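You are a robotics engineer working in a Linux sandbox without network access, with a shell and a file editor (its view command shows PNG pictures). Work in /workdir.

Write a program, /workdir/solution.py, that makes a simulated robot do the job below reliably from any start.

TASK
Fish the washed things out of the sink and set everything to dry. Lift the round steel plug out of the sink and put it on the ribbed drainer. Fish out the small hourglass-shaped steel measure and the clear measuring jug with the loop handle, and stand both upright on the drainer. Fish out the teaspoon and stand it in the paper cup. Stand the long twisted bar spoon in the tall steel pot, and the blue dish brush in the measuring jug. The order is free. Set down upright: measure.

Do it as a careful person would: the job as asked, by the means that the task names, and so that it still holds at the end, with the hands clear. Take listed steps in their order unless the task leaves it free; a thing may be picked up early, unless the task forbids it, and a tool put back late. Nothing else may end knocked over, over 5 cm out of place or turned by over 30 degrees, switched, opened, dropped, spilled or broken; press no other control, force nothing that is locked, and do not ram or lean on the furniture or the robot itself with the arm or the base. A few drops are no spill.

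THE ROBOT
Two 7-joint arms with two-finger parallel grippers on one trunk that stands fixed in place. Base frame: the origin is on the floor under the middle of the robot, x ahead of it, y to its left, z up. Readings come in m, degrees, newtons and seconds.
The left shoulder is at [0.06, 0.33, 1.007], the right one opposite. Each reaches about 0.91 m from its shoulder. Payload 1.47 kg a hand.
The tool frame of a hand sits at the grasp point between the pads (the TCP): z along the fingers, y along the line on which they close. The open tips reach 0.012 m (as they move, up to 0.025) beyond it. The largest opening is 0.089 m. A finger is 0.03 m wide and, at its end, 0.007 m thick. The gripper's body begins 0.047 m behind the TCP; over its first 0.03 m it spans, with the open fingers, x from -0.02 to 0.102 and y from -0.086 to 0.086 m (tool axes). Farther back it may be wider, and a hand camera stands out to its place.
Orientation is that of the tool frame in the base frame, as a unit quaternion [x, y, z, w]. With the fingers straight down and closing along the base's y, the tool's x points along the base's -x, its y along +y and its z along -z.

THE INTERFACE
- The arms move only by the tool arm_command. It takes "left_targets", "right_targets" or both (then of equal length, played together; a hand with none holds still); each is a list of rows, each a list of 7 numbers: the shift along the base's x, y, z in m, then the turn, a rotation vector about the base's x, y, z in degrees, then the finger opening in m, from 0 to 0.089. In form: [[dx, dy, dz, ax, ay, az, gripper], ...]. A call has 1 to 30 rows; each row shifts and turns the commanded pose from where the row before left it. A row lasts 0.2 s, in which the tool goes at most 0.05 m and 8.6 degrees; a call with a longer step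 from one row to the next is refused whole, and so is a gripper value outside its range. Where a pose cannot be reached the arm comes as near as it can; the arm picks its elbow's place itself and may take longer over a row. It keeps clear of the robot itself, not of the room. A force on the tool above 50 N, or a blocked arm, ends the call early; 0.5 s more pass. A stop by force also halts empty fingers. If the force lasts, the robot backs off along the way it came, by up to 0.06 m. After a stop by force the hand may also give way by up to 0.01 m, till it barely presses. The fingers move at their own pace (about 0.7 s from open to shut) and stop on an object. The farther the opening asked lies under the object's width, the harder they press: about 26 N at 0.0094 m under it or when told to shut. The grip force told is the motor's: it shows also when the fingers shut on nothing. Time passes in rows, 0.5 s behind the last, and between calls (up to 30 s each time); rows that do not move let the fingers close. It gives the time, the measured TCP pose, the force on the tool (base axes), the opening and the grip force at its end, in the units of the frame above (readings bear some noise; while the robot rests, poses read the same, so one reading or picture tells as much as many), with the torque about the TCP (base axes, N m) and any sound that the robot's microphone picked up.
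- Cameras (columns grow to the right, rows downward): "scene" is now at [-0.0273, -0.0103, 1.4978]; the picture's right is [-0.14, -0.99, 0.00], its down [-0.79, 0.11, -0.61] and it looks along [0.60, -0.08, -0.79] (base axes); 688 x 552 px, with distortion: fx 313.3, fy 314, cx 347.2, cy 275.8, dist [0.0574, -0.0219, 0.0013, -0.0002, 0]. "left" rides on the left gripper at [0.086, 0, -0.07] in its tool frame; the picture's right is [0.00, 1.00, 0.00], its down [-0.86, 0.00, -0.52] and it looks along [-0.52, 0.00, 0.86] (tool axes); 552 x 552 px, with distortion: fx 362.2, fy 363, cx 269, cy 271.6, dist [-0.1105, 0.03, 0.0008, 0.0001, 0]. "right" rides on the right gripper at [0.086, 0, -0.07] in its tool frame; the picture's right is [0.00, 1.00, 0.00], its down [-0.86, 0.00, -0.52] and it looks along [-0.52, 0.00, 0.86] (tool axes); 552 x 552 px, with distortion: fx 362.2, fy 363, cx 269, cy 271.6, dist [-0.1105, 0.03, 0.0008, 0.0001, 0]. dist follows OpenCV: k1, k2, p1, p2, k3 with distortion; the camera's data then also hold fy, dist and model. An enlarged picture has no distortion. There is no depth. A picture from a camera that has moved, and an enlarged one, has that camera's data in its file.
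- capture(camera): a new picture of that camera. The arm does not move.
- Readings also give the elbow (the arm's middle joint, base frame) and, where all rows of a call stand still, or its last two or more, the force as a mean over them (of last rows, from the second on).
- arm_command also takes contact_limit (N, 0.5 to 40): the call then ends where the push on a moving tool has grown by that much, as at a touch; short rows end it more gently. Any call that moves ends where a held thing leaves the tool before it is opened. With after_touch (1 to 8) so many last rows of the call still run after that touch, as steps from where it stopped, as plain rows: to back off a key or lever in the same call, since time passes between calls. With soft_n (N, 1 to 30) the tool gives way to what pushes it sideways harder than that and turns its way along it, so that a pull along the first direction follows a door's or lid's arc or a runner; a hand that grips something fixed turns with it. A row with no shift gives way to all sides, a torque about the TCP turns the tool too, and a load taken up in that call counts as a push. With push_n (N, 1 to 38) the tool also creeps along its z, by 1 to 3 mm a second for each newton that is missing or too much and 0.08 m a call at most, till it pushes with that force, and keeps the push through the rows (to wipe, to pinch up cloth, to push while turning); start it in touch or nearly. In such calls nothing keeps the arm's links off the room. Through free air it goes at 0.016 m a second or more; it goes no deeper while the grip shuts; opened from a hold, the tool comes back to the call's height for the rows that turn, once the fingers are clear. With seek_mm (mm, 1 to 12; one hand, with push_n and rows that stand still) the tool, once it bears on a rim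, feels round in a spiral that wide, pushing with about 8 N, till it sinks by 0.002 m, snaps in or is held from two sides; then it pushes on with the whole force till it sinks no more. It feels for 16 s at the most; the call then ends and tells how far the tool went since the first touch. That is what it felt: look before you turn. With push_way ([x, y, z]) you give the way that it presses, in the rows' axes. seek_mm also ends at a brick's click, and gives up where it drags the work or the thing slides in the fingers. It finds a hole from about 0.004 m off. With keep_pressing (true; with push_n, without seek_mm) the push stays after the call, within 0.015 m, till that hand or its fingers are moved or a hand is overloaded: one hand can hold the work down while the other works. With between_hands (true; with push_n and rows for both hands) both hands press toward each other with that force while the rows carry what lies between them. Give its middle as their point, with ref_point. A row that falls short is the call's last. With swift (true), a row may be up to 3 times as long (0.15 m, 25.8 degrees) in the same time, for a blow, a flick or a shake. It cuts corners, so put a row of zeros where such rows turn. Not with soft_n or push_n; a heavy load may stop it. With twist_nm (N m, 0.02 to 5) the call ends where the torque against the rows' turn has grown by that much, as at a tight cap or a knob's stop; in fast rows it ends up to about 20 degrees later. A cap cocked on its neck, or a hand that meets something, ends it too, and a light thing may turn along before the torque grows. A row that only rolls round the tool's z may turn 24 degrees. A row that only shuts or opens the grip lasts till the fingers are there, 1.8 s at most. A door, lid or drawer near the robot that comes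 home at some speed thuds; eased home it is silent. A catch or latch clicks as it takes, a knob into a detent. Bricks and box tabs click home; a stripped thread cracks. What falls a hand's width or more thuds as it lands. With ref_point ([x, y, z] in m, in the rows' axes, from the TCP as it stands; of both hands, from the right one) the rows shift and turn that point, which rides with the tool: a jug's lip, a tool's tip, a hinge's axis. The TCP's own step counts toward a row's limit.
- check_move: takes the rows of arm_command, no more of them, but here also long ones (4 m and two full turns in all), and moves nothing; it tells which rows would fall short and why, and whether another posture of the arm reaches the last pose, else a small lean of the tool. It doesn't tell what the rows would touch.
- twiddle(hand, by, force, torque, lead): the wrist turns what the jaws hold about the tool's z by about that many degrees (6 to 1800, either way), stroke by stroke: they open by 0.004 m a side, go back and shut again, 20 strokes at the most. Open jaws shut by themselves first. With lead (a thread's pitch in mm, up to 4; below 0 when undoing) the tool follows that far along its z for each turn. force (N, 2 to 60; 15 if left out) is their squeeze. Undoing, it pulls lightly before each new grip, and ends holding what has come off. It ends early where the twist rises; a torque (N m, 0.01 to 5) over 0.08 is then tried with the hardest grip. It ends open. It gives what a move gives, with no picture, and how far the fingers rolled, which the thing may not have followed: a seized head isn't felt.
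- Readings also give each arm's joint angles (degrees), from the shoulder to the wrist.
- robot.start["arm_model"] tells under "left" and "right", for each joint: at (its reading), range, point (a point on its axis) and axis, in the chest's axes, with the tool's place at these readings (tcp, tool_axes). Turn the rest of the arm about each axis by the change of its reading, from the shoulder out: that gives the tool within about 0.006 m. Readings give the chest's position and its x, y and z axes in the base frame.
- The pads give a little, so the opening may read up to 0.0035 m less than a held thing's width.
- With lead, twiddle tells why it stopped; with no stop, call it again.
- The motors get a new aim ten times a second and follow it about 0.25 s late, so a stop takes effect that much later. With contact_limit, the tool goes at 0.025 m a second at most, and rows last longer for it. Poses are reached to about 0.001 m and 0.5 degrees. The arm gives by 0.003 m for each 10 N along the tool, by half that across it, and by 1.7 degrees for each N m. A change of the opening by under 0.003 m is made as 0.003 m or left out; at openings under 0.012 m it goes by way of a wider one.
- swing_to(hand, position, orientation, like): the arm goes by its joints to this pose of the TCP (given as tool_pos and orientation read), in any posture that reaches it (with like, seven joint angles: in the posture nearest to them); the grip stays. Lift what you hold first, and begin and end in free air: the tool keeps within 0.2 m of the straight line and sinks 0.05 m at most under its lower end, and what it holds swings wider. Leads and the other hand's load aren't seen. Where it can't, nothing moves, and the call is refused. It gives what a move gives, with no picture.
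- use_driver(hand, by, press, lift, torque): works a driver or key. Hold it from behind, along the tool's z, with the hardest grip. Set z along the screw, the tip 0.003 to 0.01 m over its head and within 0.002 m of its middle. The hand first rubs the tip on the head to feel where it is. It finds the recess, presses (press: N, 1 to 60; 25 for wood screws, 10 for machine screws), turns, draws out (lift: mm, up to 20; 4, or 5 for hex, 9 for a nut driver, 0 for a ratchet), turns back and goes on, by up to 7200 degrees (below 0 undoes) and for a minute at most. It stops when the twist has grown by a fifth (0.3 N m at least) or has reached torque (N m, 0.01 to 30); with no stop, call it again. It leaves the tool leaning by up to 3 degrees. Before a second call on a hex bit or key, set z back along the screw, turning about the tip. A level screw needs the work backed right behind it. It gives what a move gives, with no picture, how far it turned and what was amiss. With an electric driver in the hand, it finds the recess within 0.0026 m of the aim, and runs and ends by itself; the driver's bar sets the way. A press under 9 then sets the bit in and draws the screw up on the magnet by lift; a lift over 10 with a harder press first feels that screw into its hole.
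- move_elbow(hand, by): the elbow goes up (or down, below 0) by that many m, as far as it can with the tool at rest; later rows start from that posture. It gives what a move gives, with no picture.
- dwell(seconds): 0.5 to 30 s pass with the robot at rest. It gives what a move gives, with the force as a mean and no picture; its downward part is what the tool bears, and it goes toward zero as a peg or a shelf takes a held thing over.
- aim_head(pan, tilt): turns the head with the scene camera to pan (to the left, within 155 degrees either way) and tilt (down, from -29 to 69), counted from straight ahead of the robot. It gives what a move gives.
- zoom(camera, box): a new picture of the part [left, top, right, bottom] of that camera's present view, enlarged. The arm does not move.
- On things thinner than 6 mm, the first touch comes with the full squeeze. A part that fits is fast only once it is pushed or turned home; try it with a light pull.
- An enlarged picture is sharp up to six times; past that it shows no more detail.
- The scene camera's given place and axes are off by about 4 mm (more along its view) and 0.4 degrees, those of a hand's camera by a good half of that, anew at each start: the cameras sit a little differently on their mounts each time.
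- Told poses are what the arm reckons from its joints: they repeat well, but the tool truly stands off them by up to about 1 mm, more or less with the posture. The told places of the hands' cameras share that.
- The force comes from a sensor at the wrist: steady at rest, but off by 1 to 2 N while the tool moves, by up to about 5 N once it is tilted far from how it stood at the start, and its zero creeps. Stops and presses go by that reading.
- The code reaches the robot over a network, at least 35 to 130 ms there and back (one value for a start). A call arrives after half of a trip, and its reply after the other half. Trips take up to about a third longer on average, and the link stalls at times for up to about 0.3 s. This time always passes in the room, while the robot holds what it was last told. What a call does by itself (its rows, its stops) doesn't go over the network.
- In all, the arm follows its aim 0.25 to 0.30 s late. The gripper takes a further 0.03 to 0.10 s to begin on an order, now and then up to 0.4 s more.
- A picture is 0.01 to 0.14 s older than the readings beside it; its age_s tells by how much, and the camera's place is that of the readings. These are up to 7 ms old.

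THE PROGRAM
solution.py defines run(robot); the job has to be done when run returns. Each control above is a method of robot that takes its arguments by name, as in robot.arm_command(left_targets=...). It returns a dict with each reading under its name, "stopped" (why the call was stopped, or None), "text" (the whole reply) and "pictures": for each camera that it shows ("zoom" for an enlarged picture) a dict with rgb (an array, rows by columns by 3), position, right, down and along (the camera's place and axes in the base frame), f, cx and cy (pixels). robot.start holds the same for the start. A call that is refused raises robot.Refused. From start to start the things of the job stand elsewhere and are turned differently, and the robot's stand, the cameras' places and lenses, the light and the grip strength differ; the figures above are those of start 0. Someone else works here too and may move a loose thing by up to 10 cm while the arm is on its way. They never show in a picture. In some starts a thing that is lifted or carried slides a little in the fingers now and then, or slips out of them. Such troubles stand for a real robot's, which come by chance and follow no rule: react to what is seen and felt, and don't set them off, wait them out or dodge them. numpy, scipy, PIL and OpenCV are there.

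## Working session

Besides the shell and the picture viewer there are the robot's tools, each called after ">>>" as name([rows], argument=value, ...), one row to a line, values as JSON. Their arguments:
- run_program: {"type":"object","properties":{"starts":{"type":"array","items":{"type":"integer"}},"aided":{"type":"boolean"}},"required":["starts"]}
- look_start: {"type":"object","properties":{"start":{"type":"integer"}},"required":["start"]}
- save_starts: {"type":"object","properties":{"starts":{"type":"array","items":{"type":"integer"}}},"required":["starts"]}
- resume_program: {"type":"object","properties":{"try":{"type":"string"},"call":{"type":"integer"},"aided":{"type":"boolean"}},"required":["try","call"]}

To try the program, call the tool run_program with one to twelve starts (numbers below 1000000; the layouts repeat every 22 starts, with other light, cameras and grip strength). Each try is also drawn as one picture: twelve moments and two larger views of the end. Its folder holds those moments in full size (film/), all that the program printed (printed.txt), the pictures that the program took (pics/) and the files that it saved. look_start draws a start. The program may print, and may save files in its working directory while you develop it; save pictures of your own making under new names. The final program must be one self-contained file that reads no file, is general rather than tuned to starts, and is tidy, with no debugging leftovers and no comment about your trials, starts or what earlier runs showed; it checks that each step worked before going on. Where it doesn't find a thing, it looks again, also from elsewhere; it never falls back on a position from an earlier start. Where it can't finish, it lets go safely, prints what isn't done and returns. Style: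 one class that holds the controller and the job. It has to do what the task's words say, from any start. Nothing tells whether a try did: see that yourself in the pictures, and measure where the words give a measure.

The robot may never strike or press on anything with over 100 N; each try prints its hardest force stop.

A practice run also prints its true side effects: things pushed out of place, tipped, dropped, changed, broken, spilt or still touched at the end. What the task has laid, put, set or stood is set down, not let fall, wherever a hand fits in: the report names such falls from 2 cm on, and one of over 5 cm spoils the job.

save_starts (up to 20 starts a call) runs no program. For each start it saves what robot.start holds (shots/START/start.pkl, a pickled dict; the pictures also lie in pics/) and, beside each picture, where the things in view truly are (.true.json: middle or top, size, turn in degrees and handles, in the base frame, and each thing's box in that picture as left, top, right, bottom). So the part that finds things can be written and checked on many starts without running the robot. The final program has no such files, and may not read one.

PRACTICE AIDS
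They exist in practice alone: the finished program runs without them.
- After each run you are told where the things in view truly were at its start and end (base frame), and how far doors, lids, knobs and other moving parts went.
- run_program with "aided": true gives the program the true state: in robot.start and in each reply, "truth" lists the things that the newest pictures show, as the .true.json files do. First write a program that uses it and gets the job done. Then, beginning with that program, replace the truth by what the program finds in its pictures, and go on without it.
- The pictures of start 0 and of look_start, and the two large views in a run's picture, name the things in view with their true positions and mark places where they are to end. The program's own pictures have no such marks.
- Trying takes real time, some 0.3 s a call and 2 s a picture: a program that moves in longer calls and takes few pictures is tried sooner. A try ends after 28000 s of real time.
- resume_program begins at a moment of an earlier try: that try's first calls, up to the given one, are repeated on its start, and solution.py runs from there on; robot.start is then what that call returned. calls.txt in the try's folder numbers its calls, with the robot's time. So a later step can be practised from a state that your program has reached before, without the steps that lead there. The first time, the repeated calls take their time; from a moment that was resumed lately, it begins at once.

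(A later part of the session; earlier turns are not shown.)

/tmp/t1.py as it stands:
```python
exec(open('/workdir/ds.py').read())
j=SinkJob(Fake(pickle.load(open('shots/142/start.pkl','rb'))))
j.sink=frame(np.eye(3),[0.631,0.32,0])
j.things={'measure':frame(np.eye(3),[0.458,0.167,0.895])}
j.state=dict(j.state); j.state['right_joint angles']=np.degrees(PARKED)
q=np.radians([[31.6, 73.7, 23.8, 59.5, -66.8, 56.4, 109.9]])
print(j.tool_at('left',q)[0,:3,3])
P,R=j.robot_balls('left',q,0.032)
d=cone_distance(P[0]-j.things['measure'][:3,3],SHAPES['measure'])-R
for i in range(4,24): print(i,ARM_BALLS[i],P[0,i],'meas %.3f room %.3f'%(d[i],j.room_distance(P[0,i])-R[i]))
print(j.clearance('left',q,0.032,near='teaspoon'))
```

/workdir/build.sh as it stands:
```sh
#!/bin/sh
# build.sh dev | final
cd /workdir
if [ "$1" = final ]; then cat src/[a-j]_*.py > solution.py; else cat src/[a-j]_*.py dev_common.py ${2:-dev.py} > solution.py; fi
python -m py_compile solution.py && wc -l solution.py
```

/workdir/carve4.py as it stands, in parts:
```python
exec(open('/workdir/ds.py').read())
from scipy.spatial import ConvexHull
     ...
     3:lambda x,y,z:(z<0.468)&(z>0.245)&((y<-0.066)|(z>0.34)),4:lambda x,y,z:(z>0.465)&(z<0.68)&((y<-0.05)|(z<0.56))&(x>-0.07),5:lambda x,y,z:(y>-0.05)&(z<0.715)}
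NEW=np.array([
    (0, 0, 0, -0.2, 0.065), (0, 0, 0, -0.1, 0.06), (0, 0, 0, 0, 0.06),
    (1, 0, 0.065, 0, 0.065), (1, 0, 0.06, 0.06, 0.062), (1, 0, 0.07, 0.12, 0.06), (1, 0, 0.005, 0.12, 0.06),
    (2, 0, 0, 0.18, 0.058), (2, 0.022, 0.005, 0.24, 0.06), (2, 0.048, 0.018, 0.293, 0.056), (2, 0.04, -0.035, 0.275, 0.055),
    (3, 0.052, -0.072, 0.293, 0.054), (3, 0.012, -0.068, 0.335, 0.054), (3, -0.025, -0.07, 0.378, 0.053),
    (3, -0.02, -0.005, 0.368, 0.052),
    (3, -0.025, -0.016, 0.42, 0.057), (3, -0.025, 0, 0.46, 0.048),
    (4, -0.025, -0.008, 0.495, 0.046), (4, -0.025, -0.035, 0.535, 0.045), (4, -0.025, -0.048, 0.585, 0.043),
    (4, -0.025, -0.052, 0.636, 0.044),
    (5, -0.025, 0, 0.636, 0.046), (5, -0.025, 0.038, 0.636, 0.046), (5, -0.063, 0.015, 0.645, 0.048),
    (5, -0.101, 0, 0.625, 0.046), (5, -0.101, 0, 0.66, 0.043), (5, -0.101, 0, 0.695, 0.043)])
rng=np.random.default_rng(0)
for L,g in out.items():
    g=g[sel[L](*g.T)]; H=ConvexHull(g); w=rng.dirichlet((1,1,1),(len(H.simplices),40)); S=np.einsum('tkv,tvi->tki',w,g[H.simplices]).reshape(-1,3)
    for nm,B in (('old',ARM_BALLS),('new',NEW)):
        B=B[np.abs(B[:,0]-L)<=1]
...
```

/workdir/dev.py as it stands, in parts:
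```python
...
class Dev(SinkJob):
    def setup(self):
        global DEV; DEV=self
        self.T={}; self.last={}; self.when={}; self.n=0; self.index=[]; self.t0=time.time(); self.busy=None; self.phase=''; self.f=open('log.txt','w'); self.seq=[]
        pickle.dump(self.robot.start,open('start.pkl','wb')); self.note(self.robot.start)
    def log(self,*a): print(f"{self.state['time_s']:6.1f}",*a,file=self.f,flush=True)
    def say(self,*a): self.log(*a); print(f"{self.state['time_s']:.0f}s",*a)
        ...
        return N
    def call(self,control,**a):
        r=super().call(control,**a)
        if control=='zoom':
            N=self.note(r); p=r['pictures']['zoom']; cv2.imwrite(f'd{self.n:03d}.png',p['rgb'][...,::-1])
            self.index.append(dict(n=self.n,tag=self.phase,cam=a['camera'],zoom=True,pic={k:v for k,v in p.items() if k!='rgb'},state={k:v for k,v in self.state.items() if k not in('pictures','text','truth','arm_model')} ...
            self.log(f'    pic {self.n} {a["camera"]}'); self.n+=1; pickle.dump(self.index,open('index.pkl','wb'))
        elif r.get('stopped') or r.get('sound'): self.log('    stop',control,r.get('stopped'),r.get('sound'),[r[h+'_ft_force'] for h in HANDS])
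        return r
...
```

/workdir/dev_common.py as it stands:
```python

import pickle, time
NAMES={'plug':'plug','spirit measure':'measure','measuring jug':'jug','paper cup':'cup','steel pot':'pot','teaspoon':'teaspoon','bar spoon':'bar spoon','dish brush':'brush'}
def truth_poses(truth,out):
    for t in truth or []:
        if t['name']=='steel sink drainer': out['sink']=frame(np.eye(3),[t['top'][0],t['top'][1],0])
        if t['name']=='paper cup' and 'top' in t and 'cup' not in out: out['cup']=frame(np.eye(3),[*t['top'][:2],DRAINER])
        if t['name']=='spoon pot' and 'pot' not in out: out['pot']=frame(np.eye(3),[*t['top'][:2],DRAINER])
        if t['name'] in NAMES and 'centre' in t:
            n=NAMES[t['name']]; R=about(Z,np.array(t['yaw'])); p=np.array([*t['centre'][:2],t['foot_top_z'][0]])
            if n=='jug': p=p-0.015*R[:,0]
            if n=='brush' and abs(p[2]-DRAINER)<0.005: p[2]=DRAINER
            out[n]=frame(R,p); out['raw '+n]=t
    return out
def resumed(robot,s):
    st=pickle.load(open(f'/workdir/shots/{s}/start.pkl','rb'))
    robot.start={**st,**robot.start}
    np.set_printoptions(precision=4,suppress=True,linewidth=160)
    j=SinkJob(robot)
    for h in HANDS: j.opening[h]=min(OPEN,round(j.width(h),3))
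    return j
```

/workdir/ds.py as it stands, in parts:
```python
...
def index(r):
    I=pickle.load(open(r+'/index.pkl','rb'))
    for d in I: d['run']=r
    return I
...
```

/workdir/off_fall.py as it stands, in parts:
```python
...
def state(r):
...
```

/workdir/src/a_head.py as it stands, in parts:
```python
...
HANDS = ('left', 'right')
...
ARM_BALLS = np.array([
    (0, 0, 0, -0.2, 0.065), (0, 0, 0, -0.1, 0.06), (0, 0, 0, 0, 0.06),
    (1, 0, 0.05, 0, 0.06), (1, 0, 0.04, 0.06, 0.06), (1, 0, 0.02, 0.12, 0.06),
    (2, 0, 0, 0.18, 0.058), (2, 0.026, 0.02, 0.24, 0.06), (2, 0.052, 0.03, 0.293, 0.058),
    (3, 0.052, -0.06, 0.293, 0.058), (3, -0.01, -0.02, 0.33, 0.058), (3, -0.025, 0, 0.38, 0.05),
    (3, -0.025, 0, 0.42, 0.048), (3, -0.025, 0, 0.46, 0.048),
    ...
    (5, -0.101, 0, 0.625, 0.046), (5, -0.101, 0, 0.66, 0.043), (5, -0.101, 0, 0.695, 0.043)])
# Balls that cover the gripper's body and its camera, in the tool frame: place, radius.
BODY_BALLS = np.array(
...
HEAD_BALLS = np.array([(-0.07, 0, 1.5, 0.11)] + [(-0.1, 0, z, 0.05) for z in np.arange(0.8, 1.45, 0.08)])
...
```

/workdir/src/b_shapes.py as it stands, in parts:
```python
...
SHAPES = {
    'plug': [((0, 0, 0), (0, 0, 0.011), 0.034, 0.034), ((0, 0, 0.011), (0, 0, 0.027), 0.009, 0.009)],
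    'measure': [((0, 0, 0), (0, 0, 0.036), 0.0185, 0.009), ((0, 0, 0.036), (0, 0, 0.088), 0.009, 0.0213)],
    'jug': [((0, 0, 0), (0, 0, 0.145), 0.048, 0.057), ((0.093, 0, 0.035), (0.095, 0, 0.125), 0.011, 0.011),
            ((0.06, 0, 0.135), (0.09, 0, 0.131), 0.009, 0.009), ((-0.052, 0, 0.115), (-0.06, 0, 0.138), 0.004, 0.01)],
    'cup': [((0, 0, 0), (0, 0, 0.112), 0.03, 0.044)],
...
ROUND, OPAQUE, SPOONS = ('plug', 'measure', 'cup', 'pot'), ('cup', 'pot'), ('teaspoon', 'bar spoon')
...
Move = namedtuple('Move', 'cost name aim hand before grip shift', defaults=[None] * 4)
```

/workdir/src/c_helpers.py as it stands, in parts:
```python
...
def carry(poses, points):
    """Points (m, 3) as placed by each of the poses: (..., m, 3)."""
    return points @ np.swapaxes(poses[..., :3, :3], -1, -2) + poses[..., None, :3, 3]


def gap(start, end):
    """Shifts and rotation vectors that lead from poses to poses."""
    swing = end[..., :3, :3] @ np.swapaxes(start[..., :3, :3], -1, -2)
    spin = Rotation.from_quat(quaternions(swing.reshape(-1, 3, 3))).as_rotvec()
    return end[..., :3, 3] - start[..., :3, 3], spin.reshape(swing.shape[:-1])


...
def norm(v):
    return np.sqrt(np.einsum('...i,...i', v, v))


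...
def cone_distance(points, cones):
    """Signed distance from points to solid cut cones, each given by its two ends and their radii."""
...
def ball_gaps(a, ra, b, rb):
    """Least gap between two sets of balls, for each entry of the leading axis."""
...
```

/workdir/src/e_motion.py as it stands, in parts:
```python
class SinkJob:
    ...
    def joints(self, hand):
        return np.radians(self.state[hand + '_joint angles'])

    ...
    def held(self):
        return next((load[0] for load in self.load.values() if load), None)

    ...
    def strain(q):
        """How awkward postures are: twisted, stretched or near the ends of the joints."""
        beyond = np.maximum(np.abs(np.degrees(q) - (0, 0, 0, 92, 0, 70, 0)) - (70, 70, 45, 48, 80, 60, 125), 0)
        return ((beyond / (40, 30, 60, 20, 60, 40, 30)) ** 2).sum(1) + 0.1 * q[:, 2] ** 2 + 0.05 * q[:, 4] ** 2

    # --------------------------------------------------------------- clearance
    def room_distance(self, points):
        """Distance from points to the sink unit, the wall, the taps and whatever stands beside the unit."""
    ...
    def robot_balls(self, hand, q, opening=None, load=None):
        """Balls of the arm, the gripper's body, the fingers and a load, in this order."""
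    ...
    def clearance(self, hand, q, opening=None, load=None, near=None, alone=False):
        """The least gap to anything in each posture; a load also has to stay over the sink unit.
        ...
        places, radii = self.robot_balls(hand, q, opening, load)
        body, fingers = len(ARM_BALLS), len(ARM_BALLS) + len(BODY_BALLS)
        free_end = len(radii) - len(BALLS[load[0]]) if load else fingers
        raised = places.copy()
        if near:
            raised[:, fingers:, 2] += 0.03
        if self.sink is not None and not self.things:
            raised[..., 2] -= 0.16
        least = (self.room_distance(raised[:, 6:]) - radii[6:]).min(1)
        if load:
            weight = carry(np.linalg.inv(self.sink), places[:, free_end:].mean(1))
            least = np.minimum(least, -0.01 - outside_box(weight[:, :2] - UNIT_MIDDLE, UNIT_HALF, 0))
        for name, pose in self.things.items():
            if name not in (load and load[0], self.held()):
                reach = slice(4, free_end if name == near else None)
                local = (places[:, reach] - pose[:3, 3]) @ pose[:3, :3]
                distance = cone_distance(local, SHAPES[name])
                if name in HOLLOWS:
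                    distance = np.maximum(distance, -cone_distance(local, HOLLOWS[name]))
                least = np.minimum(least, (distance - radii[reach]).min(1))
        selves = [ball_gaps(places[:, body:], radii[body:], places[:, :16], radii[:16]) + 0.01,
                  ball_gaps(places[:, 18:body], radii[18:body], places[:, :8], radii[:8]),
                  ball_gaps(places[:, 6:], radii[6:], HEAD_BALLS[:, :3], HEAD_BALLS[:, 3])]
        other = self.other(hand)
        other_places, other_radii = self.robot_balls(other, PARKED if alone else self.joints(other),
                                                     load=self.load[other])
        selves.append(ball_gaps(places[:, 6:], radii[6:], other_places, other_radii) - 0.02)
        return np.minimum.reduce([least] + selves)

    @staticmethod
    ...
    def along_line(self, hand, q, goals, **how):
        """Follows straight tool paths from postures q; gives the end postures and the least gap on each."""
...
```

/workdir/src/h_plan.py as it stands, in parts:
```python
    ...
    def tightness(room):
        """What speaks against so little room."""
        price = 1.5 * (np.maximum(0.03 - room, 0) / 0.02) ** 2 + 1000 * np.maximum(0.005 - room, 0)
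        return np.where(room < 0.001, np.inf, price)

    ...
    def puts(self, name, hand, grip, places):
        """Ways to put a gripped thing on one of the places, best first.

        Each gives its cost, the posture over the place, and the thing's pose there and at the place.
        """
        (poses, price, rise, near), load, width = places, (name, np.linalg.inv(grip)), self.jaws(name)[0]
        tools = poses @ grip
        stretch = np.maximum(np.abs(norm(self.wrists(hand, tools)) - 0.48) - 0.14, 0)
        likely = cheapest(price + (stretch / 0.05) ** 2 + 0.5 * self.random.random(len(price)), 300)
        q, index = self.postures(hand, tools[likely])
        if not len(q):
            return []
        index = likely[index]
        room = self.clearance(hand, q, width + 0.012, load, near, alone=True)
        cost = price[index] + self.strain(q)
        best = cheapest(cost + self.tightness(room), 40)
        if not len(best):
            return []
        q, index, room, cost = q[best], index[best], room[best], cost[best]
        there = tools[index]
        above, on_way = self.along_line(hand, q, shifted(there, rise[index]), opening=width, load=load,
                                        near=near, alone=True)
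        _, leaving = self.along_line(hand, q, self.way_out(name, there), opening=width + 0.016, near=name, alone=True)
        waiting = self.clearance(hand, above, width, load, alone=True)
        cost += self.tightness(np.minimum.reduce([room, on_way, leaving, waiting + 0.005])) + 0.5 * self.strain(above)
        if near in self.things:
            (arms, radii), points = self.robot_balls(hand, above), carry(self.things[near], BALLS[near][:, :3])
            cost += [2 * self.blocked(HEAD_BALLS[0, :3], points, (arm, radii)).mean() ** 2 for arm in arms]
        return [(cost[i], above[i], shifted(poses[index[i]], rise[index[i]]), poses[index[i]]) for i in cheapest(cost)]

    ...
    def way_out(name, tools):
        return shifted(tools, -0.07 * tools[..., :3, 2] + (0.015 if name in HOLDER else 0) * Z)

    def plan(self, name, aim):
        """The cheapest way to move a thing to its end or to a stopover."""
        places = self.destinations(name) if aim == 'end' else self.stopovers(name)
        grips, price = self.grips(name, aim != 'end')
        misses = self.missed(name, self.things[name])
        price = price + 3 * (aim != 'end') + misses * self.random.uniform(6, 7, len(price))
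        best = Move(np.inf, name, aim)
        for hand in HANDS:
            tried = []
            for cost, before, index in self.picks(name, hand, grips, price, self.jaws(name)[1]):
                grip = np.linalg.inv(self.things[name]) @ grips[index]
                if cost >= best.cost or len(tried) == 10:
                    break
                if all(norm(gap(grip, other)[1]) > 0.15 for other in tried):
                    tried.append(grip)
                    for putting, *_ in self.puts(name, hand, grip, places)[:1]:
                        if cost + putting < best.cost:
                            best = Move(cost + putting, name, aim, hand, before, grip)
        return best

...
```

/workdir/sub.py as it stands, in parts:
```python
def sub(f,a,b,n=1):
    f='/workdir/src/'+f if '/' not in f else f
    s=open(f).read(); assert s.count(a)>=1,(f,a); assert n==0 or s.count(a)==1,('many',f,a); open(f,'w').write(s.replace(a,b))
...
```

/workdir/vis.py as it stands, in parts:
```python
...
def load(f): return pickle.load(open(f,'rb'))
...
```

```bash
cd /workdir && cat sub.py off_plan.py && cp -r src old/src_v2 && cat > /tmp/ed.py <<'EOF'
import sys; sys.path.append('/workdir')
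from sub import *
s=open(A).read(); a=s.index("    (1, 0, 0.05, 0, 0.06)"); b=s.index("# Balls that cover the gripper")
s=s[:a]+'''    (1, 0, 0.065, 0, 0.065), (1, 0, 0.06, 0.06, 0.062), (1, 0, 0.07, 0.12, 0.06), (1, 0, 0.005, 0.12, 0.06),
    (2, 0, 0, 0.18, 0.058), (2, 0.022, 0.01, 0.245, 0.06), (2, 0.048, 0.02, 0.293, 0.057),
    (2, 0.04, -0.035, 0.275, 0.055),
    (3, 0.052, -0.072, 0.293, 0.054), (3, 0.012, -0.068, 0.335, 0.054), (3, -0.025, -0.07, 0.378, 0.053),
    (3, 0.022, -0.035, 0.37, 0.048), (3, -0.02, -0.005, 0.368, 0.052), (3, -0.025, -0.016, 0.42, 0.057),
    (3, -0.025, 0, 0.46, 0.048),
    (4, -0.025, -0.008, 0.495, 0.046), (4, -0.025, -0.035, 0.535, 0.045), (4, -0.025, -0.048, 0.585, 0.043),
    (4, -0.025, -0.052, 0.636, 0.044),
    (5, -0.025, -0.005, 0.636, 0.046), (5, -0.025, 0.025, 0.636, 0.046), (5, -0.063, 0.01, 0.635, 0.048),
    (5, -0.06, 0, 0.67, 0.042), (5, -0.101, 0, 0.625, 0.046), (5, -0.101, 0, 0.66, 0.043),
    (5, -0.101, 0, 0.695, 0.043)])
SHOULDER, UPPER_ARM, FOREARM, WRIST = np.searchsorted(ARM_BALLS[:, 0], (1, 2, 4, 5))
'''+s[b:]
open(A,'w').write(s)
sub(E,"(self.room_distance(raised[:, 6:]) - radii[6:])","(self.room_distance(raised[:, UPPER_ARM - 2:]) - radii[UPPER_ARM - 2:])")
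sub(E,"slice(4, free_end","slice(SHOULDER, free_end")
sub(E,'''        selves = [ball_gaps(places[:, body:], radii[body:], places[:, :16], radii[:16]) + 0.01,
                  ball_gaps(places[:, 18:body], radii[18:body], places[:, :8], radii[:8]),
                  ball_gaps(places[:, 6:], radii[6:], HEAD_BALLS[:, :3], HEAD_BALLS[:, 3])]
        other = self.other(hand)
''','''        other = self.other(hand)
''')
sub(E,'''        selves.append(ball_gaps(places[:, 6:], radii[6:], other_places, other_radii) - 0.02)
        return np.minimum.reduce([least] + selves)
''','''
        def part(first, last=None):
            return places[:, first:last], radii[first:last]

        return np.minimum.reduce([least, ball_gaps(*part(body), *part(0, FOREARM + 2)) + 0.01,
                                  ball_gaps(*part(WRIST, body), *part(0, UPPER_ARM + 2)),
                                  ball_gaps(*part(UPPER_ARM), HEAD_BALLS[:, :3], HEAD_BALLS[:, 3]),
                                  ball_gaps(*part(UPPER_ARM), other_places, other_radii) - 0.02])
''')
sub(E,"(self.room_distance(raised[:, UPPER_ARM - 2:]) - radii[UPPER_ARM - 2:])","(self.room_distance(raised[:, UPPER_ARM:]) - radii[UPPER_ARM:])")
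EOF
python /tmp/ed.py; sed -i 's/^NEW=np.array(\[/NEW=ARM_BALLS; _=np.array([/' carve4.py; python carve4.py | grep new; python /tmp/t1.py | tail -22
```

```text
def sub(f,a,b,n=1):
    f='/workdir/src/'+f if '/' not in f else f
    s=open(f).read(); assert s.count(a)>=1,(f,a); assert n==0 or s.count(a)==1,('many',f,a); open(f,'w').write(s.replace(a,b))
def between(f,a,b,new):
    f='/workdir/src/'+f if '/' not in f else f
    s=open(f).read(); i=s.index(a); j=s.index(b,i) if b else len(s); open(f,'w').write(s[:i]+new+s[j:])
A,B,C,V,E,F,G,H,J='a_head.py b_shapes.py c_helpers.py d_vision.py e_motion.py f_look.py g_see.py h_plan.py j_job.py'.split()
import sys,json,pickle,time,glob,os
os.environ['OMP_NUM_THREADS']='1'; os.environ['OPENBLAS_NUM_THREADS']='1'
exec(''.join(open(f).read() for f in sorted(glob.glob('src/[a-j]_*.py')))+open('dev_common.py').read())
np.set_printoptions(precision=3,suppress=True,linewidth=160)
class Fake:
    class Refused(Exception): pass
    def __init__(s,st): s.start=st
def truth(s):
    T={}
    for k in (s,s+22):
        for c in ('scene','left','right'):
            try: truth_poses(json.load(open(f'shots/{k}/pics/000_{c}.true.json'))['things'],T)
            except FileNotFoundError: pass
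    for f in glob.glob(f'runs/01[0-4]_start{s}/index.pkl'):
        T={**[d for d in pickle.load(open(f,'rb')) if d['tag'].startswith('survey')][-1]['T'],**T}
    if 'sink' not in T: T['sink']=frame(np.eye(3),{8:(0.631,0.32,0),14:(0.631,0.32,0)}[s])
    return T
def setup(s):
    j=SinkJob(Fake(pickle.load(open(f'shots/{s}/start.pkl','rb')))); T=truth(s)
    j.sink=T['sink']; j.things={n:T[n] for n in SHAPES if n in T}; j.unsure=set()
    for h in HANDS: j.state[h+'_joint angles']=np.degrees(PARKED)
    return j
def whole(j):
    out=[]
    for k in range(12):
        names=[n for n in ORDER if n in j.things and not j.settled(n) and (n not in HOLDER or j.settled(HOLDER[n]))]
        if not names: break
        t=time.time(); m=j.next_move(names); n=m.name
        if not np.isfinite(m.cost): out.append(f'FAIL {names}'); break
        if m.aim=='drag':
            out.append(f'{n[:4]}:{m.hand[0]} DRAG {m.cost:.1f} {m.shift[:2]}'); j.things[n]=shifted(j.things[n],m.shift); j.laid_aside[n]+=1; continue
        j.move=m; j.load[m.hand]=(n,np.linalg.inv(m.grip))
        try: p,fin=j.choose_put(m.hand)
        except RuntimeError: out.append(f'{n} NOPUT'); continue
        finally: j.load[m.hand]=None
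        if fin!=(m.aim=='end'): out.append('SWITCHED')
        W=j.things[n]@m.grip; tilt=np.degrees(np.arccos(np.clip(-W[2,2],-1,1))); tilt2=np.degrees(np.arccos(np.clip(-(p[3]@m.grip)[2,2],-1,1)))
        out.append(f"{n[:4]}:{m.hand[0]}{'' if m.aim=='end' else '*B' if p[3][2,3]<0.8 else '*D'} {m.cost:.1f}/{p[0]:.1f} t{tilt:.0f}>{tilt2:.0f} {time.time()-t:.0f}s")
        j.things[n]=p[3]
        if m.aim!='end': j.laid_aside[n]+=1
    return ' | '.join(out)
if __name__=='__main__':
    for s in map(int,sys.argv[1:]): print(s,whole(setup(s)),flush=True)
1 new shape 0.037 at [-0.04   0.108  0.116] hull 0.037 at [-0.044  0.107  0.116]
2 new shape 0.009 at [-0.032 -0.018  0.242] hull 0.020 at [-0.001 -0.055  0.236]
3 new shape 0.053 at [-0.04  -0.1    0.402] hull 0.053 at [-0.041 -0.1    0.401]
4 new shape 0.007 at [-0.046 -0.08   0.552] hull 0.008 at [-0.055 -0.074  0.554]
5 new shape 0.018 at [-0.048  0.026  0.71 ] hull 0.023 at [-0.042 -0.031  0.698]
[ 0.624 -0.099  0.661]
4 [1.   0.   0.04 0.06 0.06] [0.088 0.266 1.024] meas 0.304 room 0.202
5 [1.   0.   0.02 0.12 0.06] [0.148 0.252 1.041] meas 0.246 room 0.160
6 [2.    0.    0.    0.18  0.058] [0.207 0.239 1.058] meas 0.193 room 0.132
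7 [2.    0.026 0.02  0.24  0.06 ] [0.245 0.182 1.059] meas 0.147 room 0.112
8 [2.    0.052 0.03  0.293 0.058] [0.283 0.136 1.055] meas 0.115 room 0.096
9 [ 3.     0.052 -0.06   0.293  0.058] [0.335 0.201 1.02 ] meas 0.055 room 0.056
10 [ 3.    -0.01  -0.02   0.33   0.058] [0.371 0.135 1.056] meas 0.044 room 0.092
11 [ 3.    -0.025  0.     0.38   0.05 ] [0.391 0.085 1.043] meas 0.054 room 0.087
12 [ 3.    -0.025  0.     0.42   0.048] [0.408 0.058 1.018] meas 0.057 room 0.064
13 [ 3.    -0.025  0.     0.46   0.048] [0.425 0.031 0.994] meas 0.071 room 0.042
14 [ 4.    -0.025 -0.008  0.495  0.046] [0.446 0.009 0.976] meas 0.093 room 0.035
15 [ 4.    -0.025 -0.035  0.535  0.045] [ 0.487 -0.015  0.965] meas 0.122 room 0.042
16 [ 4.    -0.025 -0.048  0.585  0.043] [ 0.519 -0.047  0.94 ] meas 0.168 room 0.059
17 [ 4.    -0.025 -0.052  0.636  0.044] [ 0.544 -0.081  0.911] meas 0.204 room 0.085
18 [ 5.    -0.025  0.     0.636  0.046] [ 0.499 -0.086  0.886] meas 0.192 room 0.080
19 [ 5.    -0.025  0.038  0.636  0.046] [ 0.466 -0.09   0.868] meas 0.194 room 0.047
20 [ 5.    -0.063  0.015  0.645  0.048] [ 0.498 -0.122  0.865] meas 0.227 room 0.077
21 [ 5.    -0.101  0.     0.625  0.046] [ 0.51  -0.162  0.883] meas 0.268 room 0.091
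22 [ 5.    -0.101  0.     0.66   0.043] [ 0.526 -0.153  0.853] meas 0.268 room 0.109
23 [ 5.    -0.101  0.     0.695  0.043] [ 0.541 -0.144  0.822] meas 0.269 room 0.124
[0.035]Traceback (most recent call last):
  File "/tmp/ed.py", line 3, in <module>
    s=open(A).read(); a=s.index("    (1, 0, 0.05, 0, 0.06)"); b=s.index("# Balls that cover the gripper")
      ~~~~^^^
FileNotFoundError: [Errno 2] No such file or directory: 'a_head.py'
```

```bash
cd /workdir && (cd src && python /tmp/ed.py) && python carve4.py | grep new; python /tmp/t1.py | tail -14
cat > /tmp/ed2.py <<'EOF'
import sys; sys.path.append('/workdir')
from sub import *
sub(E,'''        """How awkward postures are: twisted, stretched or near the ends of the joints."""
        beyond = np.maximum(np.abs(np.degrees(q) - (0, 0, 0, 92, 0, 70, 0)) - (70, 70, 45, 48, 80, 60, 125), 0)
        return ((beyond / (40, 30, 60, 20, 60, 40, 30)) ** 2).sum(1) + 0.1 * q[:, 2] ** 2 + 0.05 * q[:, 4] ** 2
''','''        """How awkward postures are: twisted, stretched or near the ends of the joints."""
        beyond = np.maximum(np.abs(np.degrees(q) - (0, 0, 0, 97, 0, 70, 0)) - (70, 70, 45, 50, 80, 60, 125), 0)
        return ((beyond / (40, 30, 60, 11, 60, 40, 30)) ** 2).sum(1) + 0.1 * q[:, 2] ** 2 + 0.05 * q[:, 4] ** 2
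''')
sub(H,'''        _, leaving = self.along_line(hand, q, self.way_out(name, there), opening=width + 0.016, near=name, alone=True)
''','''        out, leaving = self.along_line(hand, q, self.way_out(name, there), opening=width + 0.016, near=name, alone=True)
''')
sub(H,'''        cost += self.tightness(np.minimum.reduce([room, on_way, leaving, waiting + 0.005])) + 0.5 * self.strain(above)
''','''        cost += self.tightness(np.minimum.reduce([room, on_way, leaving, waiting + 0.005]))
        cost += 0.5 * np.maximum(self.strain(above), self.strain(out))
''')
EOF
python /tmp/ed2.py; (python off_plan.py 0 1 2 3 4 5 6 7 8 9 10 > /tmp/p1.txt & python off_plan.py 11 12 13 14 15 16 17 18 19 20 21 > /tmp/p2.txt; wait); cat /tmp/p1.txt /tmp/p2.txt
```

```text
1 new shape 0.010 at [-0.06   0.02   0.088] hull 0.012 at [-0.06   0.026  0.087]
2 new shape 0.007 at [-0.008  0.05   0.29 ] hull 0.010 at [ 0.028 -0.053  0.214]
3 new shape 0.004 at [-0.068 -0.032  0.378] hull 0.010 at [-0.015 -0.017  0.307]
4 new shape 0.007 at [-0.046 -0.08   0.552] hull 0.008 at [-0.055 -0.074  0.554]
5 new shape 0.012 at [-0.052  0.03   0.714] hull 0.012 at [-0.059  0.033  0.713]
11 [ 3.     0.052 -0.072  0.293  0.054] [0.342 0.209 1.016] meas 0.053 room 0.056
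12 [ 3.     0.012 -0.068  0.335  0.054] [0.385 0.171 1.019] meas 0.009 room 0.060
13 [ 3.    -0.025 -0.07   0.378  0.053] [0.43  0.136 1.017] meas -0.013 room 0.069
14 [ 3.     0.022 -0.035  0.37   0.048] [0.374 0.125 1.003] meas 0.027 room 0.049
15 [ 3.    -0.02  -0.005  0.368  0.052] [0.385 0.097 1.045] meas 0.049 room 0.087
16 [ 3.    -0.025 -0.016  0.42   0.057] [0.417 0.069 1.012] meas 0.032 room 0.049
17 [ 3.    -0.025  0.     0.46   0.048] [0.425 0.031 0.994] meas 0.071 room 0.042
18 [ 4.    -0.025 -0.008  0.495  0.046] [0.446 0.009 0.976] meas 0.093 room 0.035
19 [ 4.    -0.025 -0.035  0.535  0.045] [ 0.487 -0.015  0.965] meas 0.122 room 0.042
20 [ 4.    -0.025 -0.048  0.585  0.043] [ 0.519 -0.047  0.94 ] meas 0.168 room 0.059
21 [ 4.    -0.025 -0.052  0.636  0.044] [ 0.544 -0.081  0.911] meas 0.204 room 0.085
22 [ 5.    -0.025 -0.005  0.636  0.046] [ 0.503 -0.085  0.888] meas 0.192 room 0.085
23 [ 5.    -0.025  0.025  0.636  0.046] [ 0.477 -0.088  0.874] meas 0.192 room 0.058
[-0.013]
0 jug:r 2.1/2.0 t4>4 1s | meas:r 1.8/1.6 t15>15 1s | brus:l 2.3/0.1 t11>70 2s | bar :r 1.5/0.0 t52>26 2s | teas:r*B 6.2/2.5 t4>4 17s | teas:r 2.4/2.1 t30>38 1s | plug:r*B 23.0/20.0 t0>0 7s | plug:r 4.0/3.6 t15>15 1s
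1 jug:l 3.3/3.2 t4>4 1s | meas:l 1.3/0.5 t30>30 2s | brus:r 1.3/0.1 t52>60 1s | plug:l 3.0/0.1 t30>30 1s | bar :l 0.0/0.0 t30>37 0s | teas:r DRAG 9.1 [-0.078 -0.078] | teas:r 2.6/2.4 t30>38 0s
2 jug:l 2.2/1.3 t20>20 3s | meas:l 0.2/0.0 t15>15 3s | plug:l 2.3/1.9 t15>15 3s | teas:r 3.2/2.5 t30>42 1s | brus:l 0.4/0.1 t4>70 1s | bar :r 0.1/0.1 t30>46 0s
3 jug:r 4.3/3.6 t20>20 0s | meas:l 3.1/0.9 t30>30 1s | plug:l 4.5/2.5 t15>15 1s | brus:l 0.2/0.1 t30>36 1s | bar :l 0.4/0.0 t30>46 0s | teas:r*B 10.1/3.0 t31>31 5s | teas:l 2.9/2.5 t30>36 1s
4 jug:r 3.3/3.2 t4>4 1s | plug:l 3.9/0.5 t30>30 1s | brus:l 0.7/0.1 t4>70 2s | bar :l 1.4/0.1 t4>71 1s | meas:r 2.9/0.5 t30>30 0s | teas:r 5.6/4.6 t15>51 0s
5 meas:r 1.0/0.8 t15>15 2s | bar :l 0.2/0.0 t15>52 1s | plug:r 1.2/1.2 t0>0 1s | jug:r*B 6.3/2.8 t4>4 6s | jug:l 2.6/2.4 t4>4 1s | brus:l 0.3/0.1 t30>36 1s | teas:r*B 5.7/2.3 t4>4 13s | teas:r 2.2/2.2 t30>38 1s
6 jug:l 3.1/3.0 t4>4 2s | meas:l 1.8/0.3 t30>30 1s | plug:l 3.4/3.4 t0>0 2s | brus:l 0.2/0.1 t30>36 1s | bar :r 0.9/0.0 t42>52 1s | teas:r*B 5.8/2.3 t4>4 12s | teas:l 2.2/2.2 t30>38 1s
7 plug:l 0.5/0.3 t0>0 3s | teas:r 2.2/2.2 t30>38 2s | bar :r 1.0/0.0 t42>35 1s | jug:r*B 5.1/2.0 t4>4 8s | jug:l 2.1/1.9 t4>4 1s | brus:l 0.2/0.1 t30>36 1s | meas:l 5.1/0.0 t30>30 1s
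8 jug:l 2.6/0.4 t35>35 1s | meas:l 1.0/0.8 t15>15 2s | brus:l 0.5/0.1 t4>70 2s | plug:l 4.0/0.3 t30>30 1s | bar :l 0.1/0.0 t30>46 1s | teas:l*D 6.6/2.7 t15>15 11s | teas:l 2.2/2.2 t30>38 2s
9 jug:r 1.8/1.2 t20>20 1s | meas:r 4.0/0.4 t30>30 1s | plug:r 2.2/2.2 t0>0 2s | teas:r 3.9/2.2 t30>38 1s | brus:l 0.4/0.1 t30>36 2s | bar :r 0.1/0.0 t30>37 1s
10 jug:l 2.0/1.4 t20>20 3s | plug:l 4.9/1.3 t30>30 1s | brus:l 0.8/0.4 t4>108 2s | bar :l 0.1/0.1 t15>52 1s | meas:r 2.5/0.1 t42>42 1s | teas:r*B 5.9/2.5 t4>4 9s | teas:l 2.7/2.5 t30>36 1s
11 meas:l 1.4/0.8 t15>15 1s | plug:l 5.0/1.0 t30>30 1s | bar :r 2.3/0.0 t52>44 1s | jug:r*B 5.6/2.7 t4>4 8s | jug:l 2.2/2.1 t4>4 2s | brus:l 0.1/0.1 t30>36 1s | teas:r*B 5.9/2.2 t4>4 14s | teas:r 2.2/2.2 t30>38 1s
12 meas:r 0.8/0.6 t15>15 2s | plug:l 0.9/0.0 t15>15 1s | teas:r 2.2/2.2 t30>38 2s | bar :r 0.3/0.3 t30>63 1s | jug:r 3.8/3.2 t20>20 1s | brus:l 2.5/1.1 t18>107 1s
13 jug:r 4.2/3.6 t20>20 1s | meas:l 0.2/0.1 t0>0 2s | plug:r 3.6/3.6 t0>0 2s | brus:l 1.7/1.0 t4>105 1s | bar :l 0.0/0.0 t30>37 0s | teas:r*B 7.7/2.5 t30>30 13s | teas:r 2.2/2.2 t30>38 0s
14 jug:l 1.5/0.5 t20>20 1s | meas:l 2.6/0.7 t42>42 2s | plug:r 4.4/4.4 t0>0 1s | brus:l 0.9/0.9 t15>63 1s | bar :l 0.8/0.0 t15>52 1s | teas:r*B 8.6/2.8 t11>11 12s | teas:r 2.7/2.7 t30>42 1s
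15 jug:r 3.2/2.5 t20>20 1s | meas:r 3.9/3.7 t15>15 1s | teas:r 4.7/3.8 t15>51 1s | brus:l 0.5/0.4 t30>41 1s | bar :l 0.6/0.0 t42>35 0s | plug:r*B 7.6/4.8 t0>0 6s | plug:l 4.3/0.4 t0>0 0s
16 meas:r 1.5/1.3 t15>15 2s | bar :l 0.5/0.0 t30>37 1s | plug:r 3.9/3.5 t15>15 1s | jug:r*B 5.7/3.0 t4>4 7s | jug:l 2.2/1.4 t20>20 1s | brus:l 0.4/0.4 t15>51 1s | teas:r*B 9.8/6.1 t15>15 9s | teas:r 6.0/5.1 t15>57 0s
17 jug:r 3.6/2.9 t20>20 1s | meas:r 2.0/1.1 t30>30 1s | plug:r 3.7/3.7 t0>0 2s | brus:l 0.4/0.1 t4>70 0s | bar :l 0.4/0.0 t30>37 0s | teas:r DRAG 9.3 [0.11 0.  ] | teas:r 6.9/3.8 t15>51 1s
18 meas:l 0.3/0.1 t15>15 3s | plug:r 2.8/2.8 t0>0 2s | bar :l 1.6/0.0 t30>37 1s | jug:r 2.8/2.7 t4>4 1s | brus:l 0.4/0.1 t4>70 1s | teas:r DRAG 10.3 [ 0.055 -0.095] | teas:r 6.2/4.5 t15>51 0s
19 jug:r 1.4/1.3 t4>4 1s | meas:l 1.5/0.6 t15>15 1s | brus:l 2.0/0.1 t11>70 2s | plug:l 3.5/0.4 t30>30 1s | bar :l 1.1/0.4 t18>91 1s | teas:r*B 6.1/3.4 t4>4 12s | teas:l 3.4/2.2 t30>38 1s
20 jug:r 2.8/2.2 t20>20 1s | meas:l 2.8/0.1 t30>30 1s | plug:r 2.7/2.7 t0>0 2s | brus:l 1.0/0.8 t15>63 1s | bar :l 0.2/0.0 t15>52 1s | teas:r*B 6.2/2.6 t4>4 15s | teas:r 2.6/2.6 t30>42 1s
21 jug:r 3.1/3.0 t4>4 2s | meas:l 0.4/0.3 t15>15 2s | teas:r 3.8/3.0 t30>49 1s | brus:l 0.6/0.1 t4>70 1s | bar :r 1.8/0.0 t52>44 1s | plug:r 2.3/2.3 t0>0 1s
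```

```bash
cd /workdir && cat > /tmp/ed3.py <<'EOF'
import sys; sys.path.append('/workdir')
from sub import *
sub(H,'''        best = Move(np.inf, name, aim)
''','''        best, telling = Move(np.inf, name, aim), [2] if name in ROUND else [0, 1, 2]
''')
sub(H,"if all(norm(gap(grip, other)[1]) > 0.15 for other in tried):","if all(norm((grip - other)[telling, :3]).max() > 0.15 for other in tried):")
sub('/workdir/dev.py','''    def call(self,control,**a):
        r=super().call(control,**a)
''','''    def watch(self,r):
        for l in r['text'].splitlines():
            if any(w in l for w in ('leant','out of reach','touched','brushed','struck','hit ','blocked')) and 'stopped' not in l: self.say('!! TEXT',self.phase,l[:140],[np.round(self.state[h+'_joint angles']).astype(int).tolist() for h in HANDS if h in l])
            if 'hardest' in l and l!=self.hardest: self.hardest=l; self.say('!! TEXT',self.phase,l)
    def swing_leg(self,hand,goal):
        r=super().swing_leg(hand,goal); self.watch(self.state); return r
    def glide(self,hand,goal,*a,**k):
        try: return super().glide(hand,goal,*a,**k)
        finally:
            c=self.clearance(hand,self.joints(hand)[None],load=self.load[hand],near=self.busy or True)[0]
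            P,R=self.robot_balls(hand,self.joints(hand)); n=len(ARM_BALLS); P,R=P[0,SHOULDER:n],R[SHOULDER:n]
            arm=min([(self.room_distance(P[4:])-R[4:]).min()]+[(cone_distance(carry(np.linalg.inv(p),P),SHAPES[m])-R).min() for m,p in self.things.items() if m!=self.held()])
            self.log(f'    glide clear {c*1000:.0f} arm {arm*1000:.0f} q4 {np.degrees(self.joints(hand)[3]):.0f}')
            if arm<0.002: self.say('!! close arm',self.phase,round(arm*1000))
    def call(self,control,**a):
        r=super().call(control,**a); self.watch(r)
''')
sub('/workdir/dev.py',"self.seq=[]\n","self.seq=[]; self.hardest=None\n")
EOF
python /tmp/ed3.py; (python off_plan.py 0 1 2 3 4 5 6 7 8 9 10 > /tmp/p1.txt & python off_plan.py 11 12 13 14 15 16 17 18 19 20 21 > /tmp/p2.txt; wait); cat /tmp/p1.txt /tmp/p2.txt | sed -E 's/ t[0-9]+>[0-9]+ [0-9]+s//g'; ./build.sh dev
```

```text
0 jug:r 2.1/2.0 | meas:r 0.9/0.1 | plug:r 3.8/3.4 | brus:l 2.3/0.1 | bar :r 1.5/0.0 | teas:r*B 5.7/2.2 | teas:r 2.2/2.1
1 jug:l 3.3/3.2 | meas:l 1.3/0.5 | brus:r 1.3/0.1 | plug:l 3.0/0.1 | bar :l 0.0/0.0 | teas:r DRAG 9.1 [-0.078 -0.078] | teas:r 2.6/2.4
2 jug:l 2.2/1.3 | meas:l 0.2/0.0 | plug:l 2.3/1.9 | teas:r 3.2/2.5 | brus:l 0.4/0.1 | bar :r 0.1/0.1
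3 jug:r 4.3/3.6 | meas:l 3.1/0.9 | plug:l 4.5/2.5 | brus:l 0.2/0.1 | bar :l 0.4/0.0 | teas:r*B 10.5/3.0 | teas:l 2.9/2.1
4 jug:r 3.3/3.2 | plug:l 3.9/0.5 | brus:l 0.7/0.1 | bar :l 1.4/0.1 | meas:r 2.9/0.5 | teas:r 5.6/4.6
5 meas:r 1.0/0.8 | bar :l 0.2/0.0 | plug:r 1.2/1.2 | jug:r*B 5.9/3.0 | jug:l 2.6/2.4 | brus:l 0.3/0.1 | teas:r*B 5.7/2.3 | teas:r 2.2/2.2
6 jug:l 3.1/3.0 | meas:l 1.8/0.3 | plug:l 3.4/3.4 | brus:l 0.2/0.1 | bar :r 0.9/0.0 | teas:r*B 5.7/2.3 | teas:l 2.3/2.2
7 plug:l 0.5/0.3 | teas:r 2.2/2.2 | bar :r 1.0/0.0 | jug:r*B 5.1/2.0 | jug:l 2.1/1.9 | brus:l 0.2/0.1 | meas:l 5.1/0.0
8 jug:l 2.6/0.4 | meas:l 1.0/0.8 | brus:l 0.5/0.1 | plug:r 1.7/1.3 | bar :l 0.1/0.0 | teas:l*B 6.4/6.1 | teas:r 6.0/5.1
9 jug:r 1.8/1.2 | meas:r 4.0/0.4 | plug:r 2.2/2.2 | teas:r 3.9/2.2 | brus:l 0.4/0.1 | bar :r 0.1/0.0
10 jug:l 2.0/1.4 | plug:l 4.9/1.3 | brus:l 0.8/0.4 | bar :l 0.1/0.1 | meas:r 2.5/0.1 | teas:r*B 6.1/2.5 | teas:l 2.5/2.2
11 meas:l 1.4/0.8 | plug:l 5.0/1.0 | bar :r 2.3/0.0 | jug:r*B 5.8/2.5 | jug:l 2.4/2.1 | brus:l 0.1/0.1 | teas:r*B 5.8/2.2 | teas:r 2.2/2.2
12 meas:r 0.8/0.6 | plug:l 0.9/0.0 | teas:r 2.2/2.2 | bar :r 0.3/0.3 | jug:r 3.8/3.2 | brus:l 2.5/1.1
13 jug:r 4.2/3.6 | meas:l 0.2/0.1 | plug:r 3.6/3.6 | brus:l 1.7/1.0 | bar :l 0.0/0.0 | teas:r*B 7.7/2.5 | teas:r 2.2/2.2
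14 jug:l 1.5/0.5 | meas:l 2.6/0.7 | plug:r 4.4/4.4 | brus:l 0.9/0.9 | bar :l 0.8/0.0 | teas:r*B 8.6/2.8 | teas:r 2.7/2.7
15 jug:r 3.2/2.5 | meas:r 3.9/3.7 | teas:r 4.7/3.8 | brus:l 0.5/0.4 | bar :l 0.6/0.0 | plug:r*B 7.6/4.6 | plug:r 2.5/0.9
16 meas:r 1.5/1.3 | bar :l 0.5/0.0 | plug:r 3.7/3.3 | jug:r*B 6.1/3.6 | jug:l 2.6/2.4 | brus:l 0.4/0.4 | teas:r*B 9.8/6.1 | teas:r 6.0/5.1
17 jug:r 3.6/2.9 | meas:r 2.0/1.1 | plug:r 3.9/3.9 | brus:l 0.4/0.1 | bar :l 0.4/0.0 | teas:r DRAG 9.3 [0.11 0.  ] | teas:r 6.9/3.8
18 meas:l 0.3/0.1 | plug:r 2.8/2.8 | bar :l 1.6/0.0 | jug:r 2.8/2.7 | brus:l 0.4/0.1 | teas:r DRAG 10.3 [ 0.055 -0.095] | teas:r 6.2/4.5
19 jug:r 1.4/1.3 | meas:l 1.5/0.6 | brus:l 2.0/0.1 | plug:l 3.5/0.4 | bar :l 1.1/0.4 | teas:r*B 6.1/2.5 | teas:l 2.4/2.2
20 jug:r 2.8/2.2 | meas:l 2.8/0.1 | plug:r 2.7/2.7 | brus:l 1.0/0.8 | bar :l 0.2/0.0 | teas:r*B 6.2/2.7 | teas:r 2.6/2.6
21 jug:r 3.1/3.0 | meas:l 0.4/0.3 | teas:r 3.8/3.0 | brus:l 0.6/0.1 | plug:r 3.8/3.5 | bar :r 1.8/0.0
1794 solution.py
```

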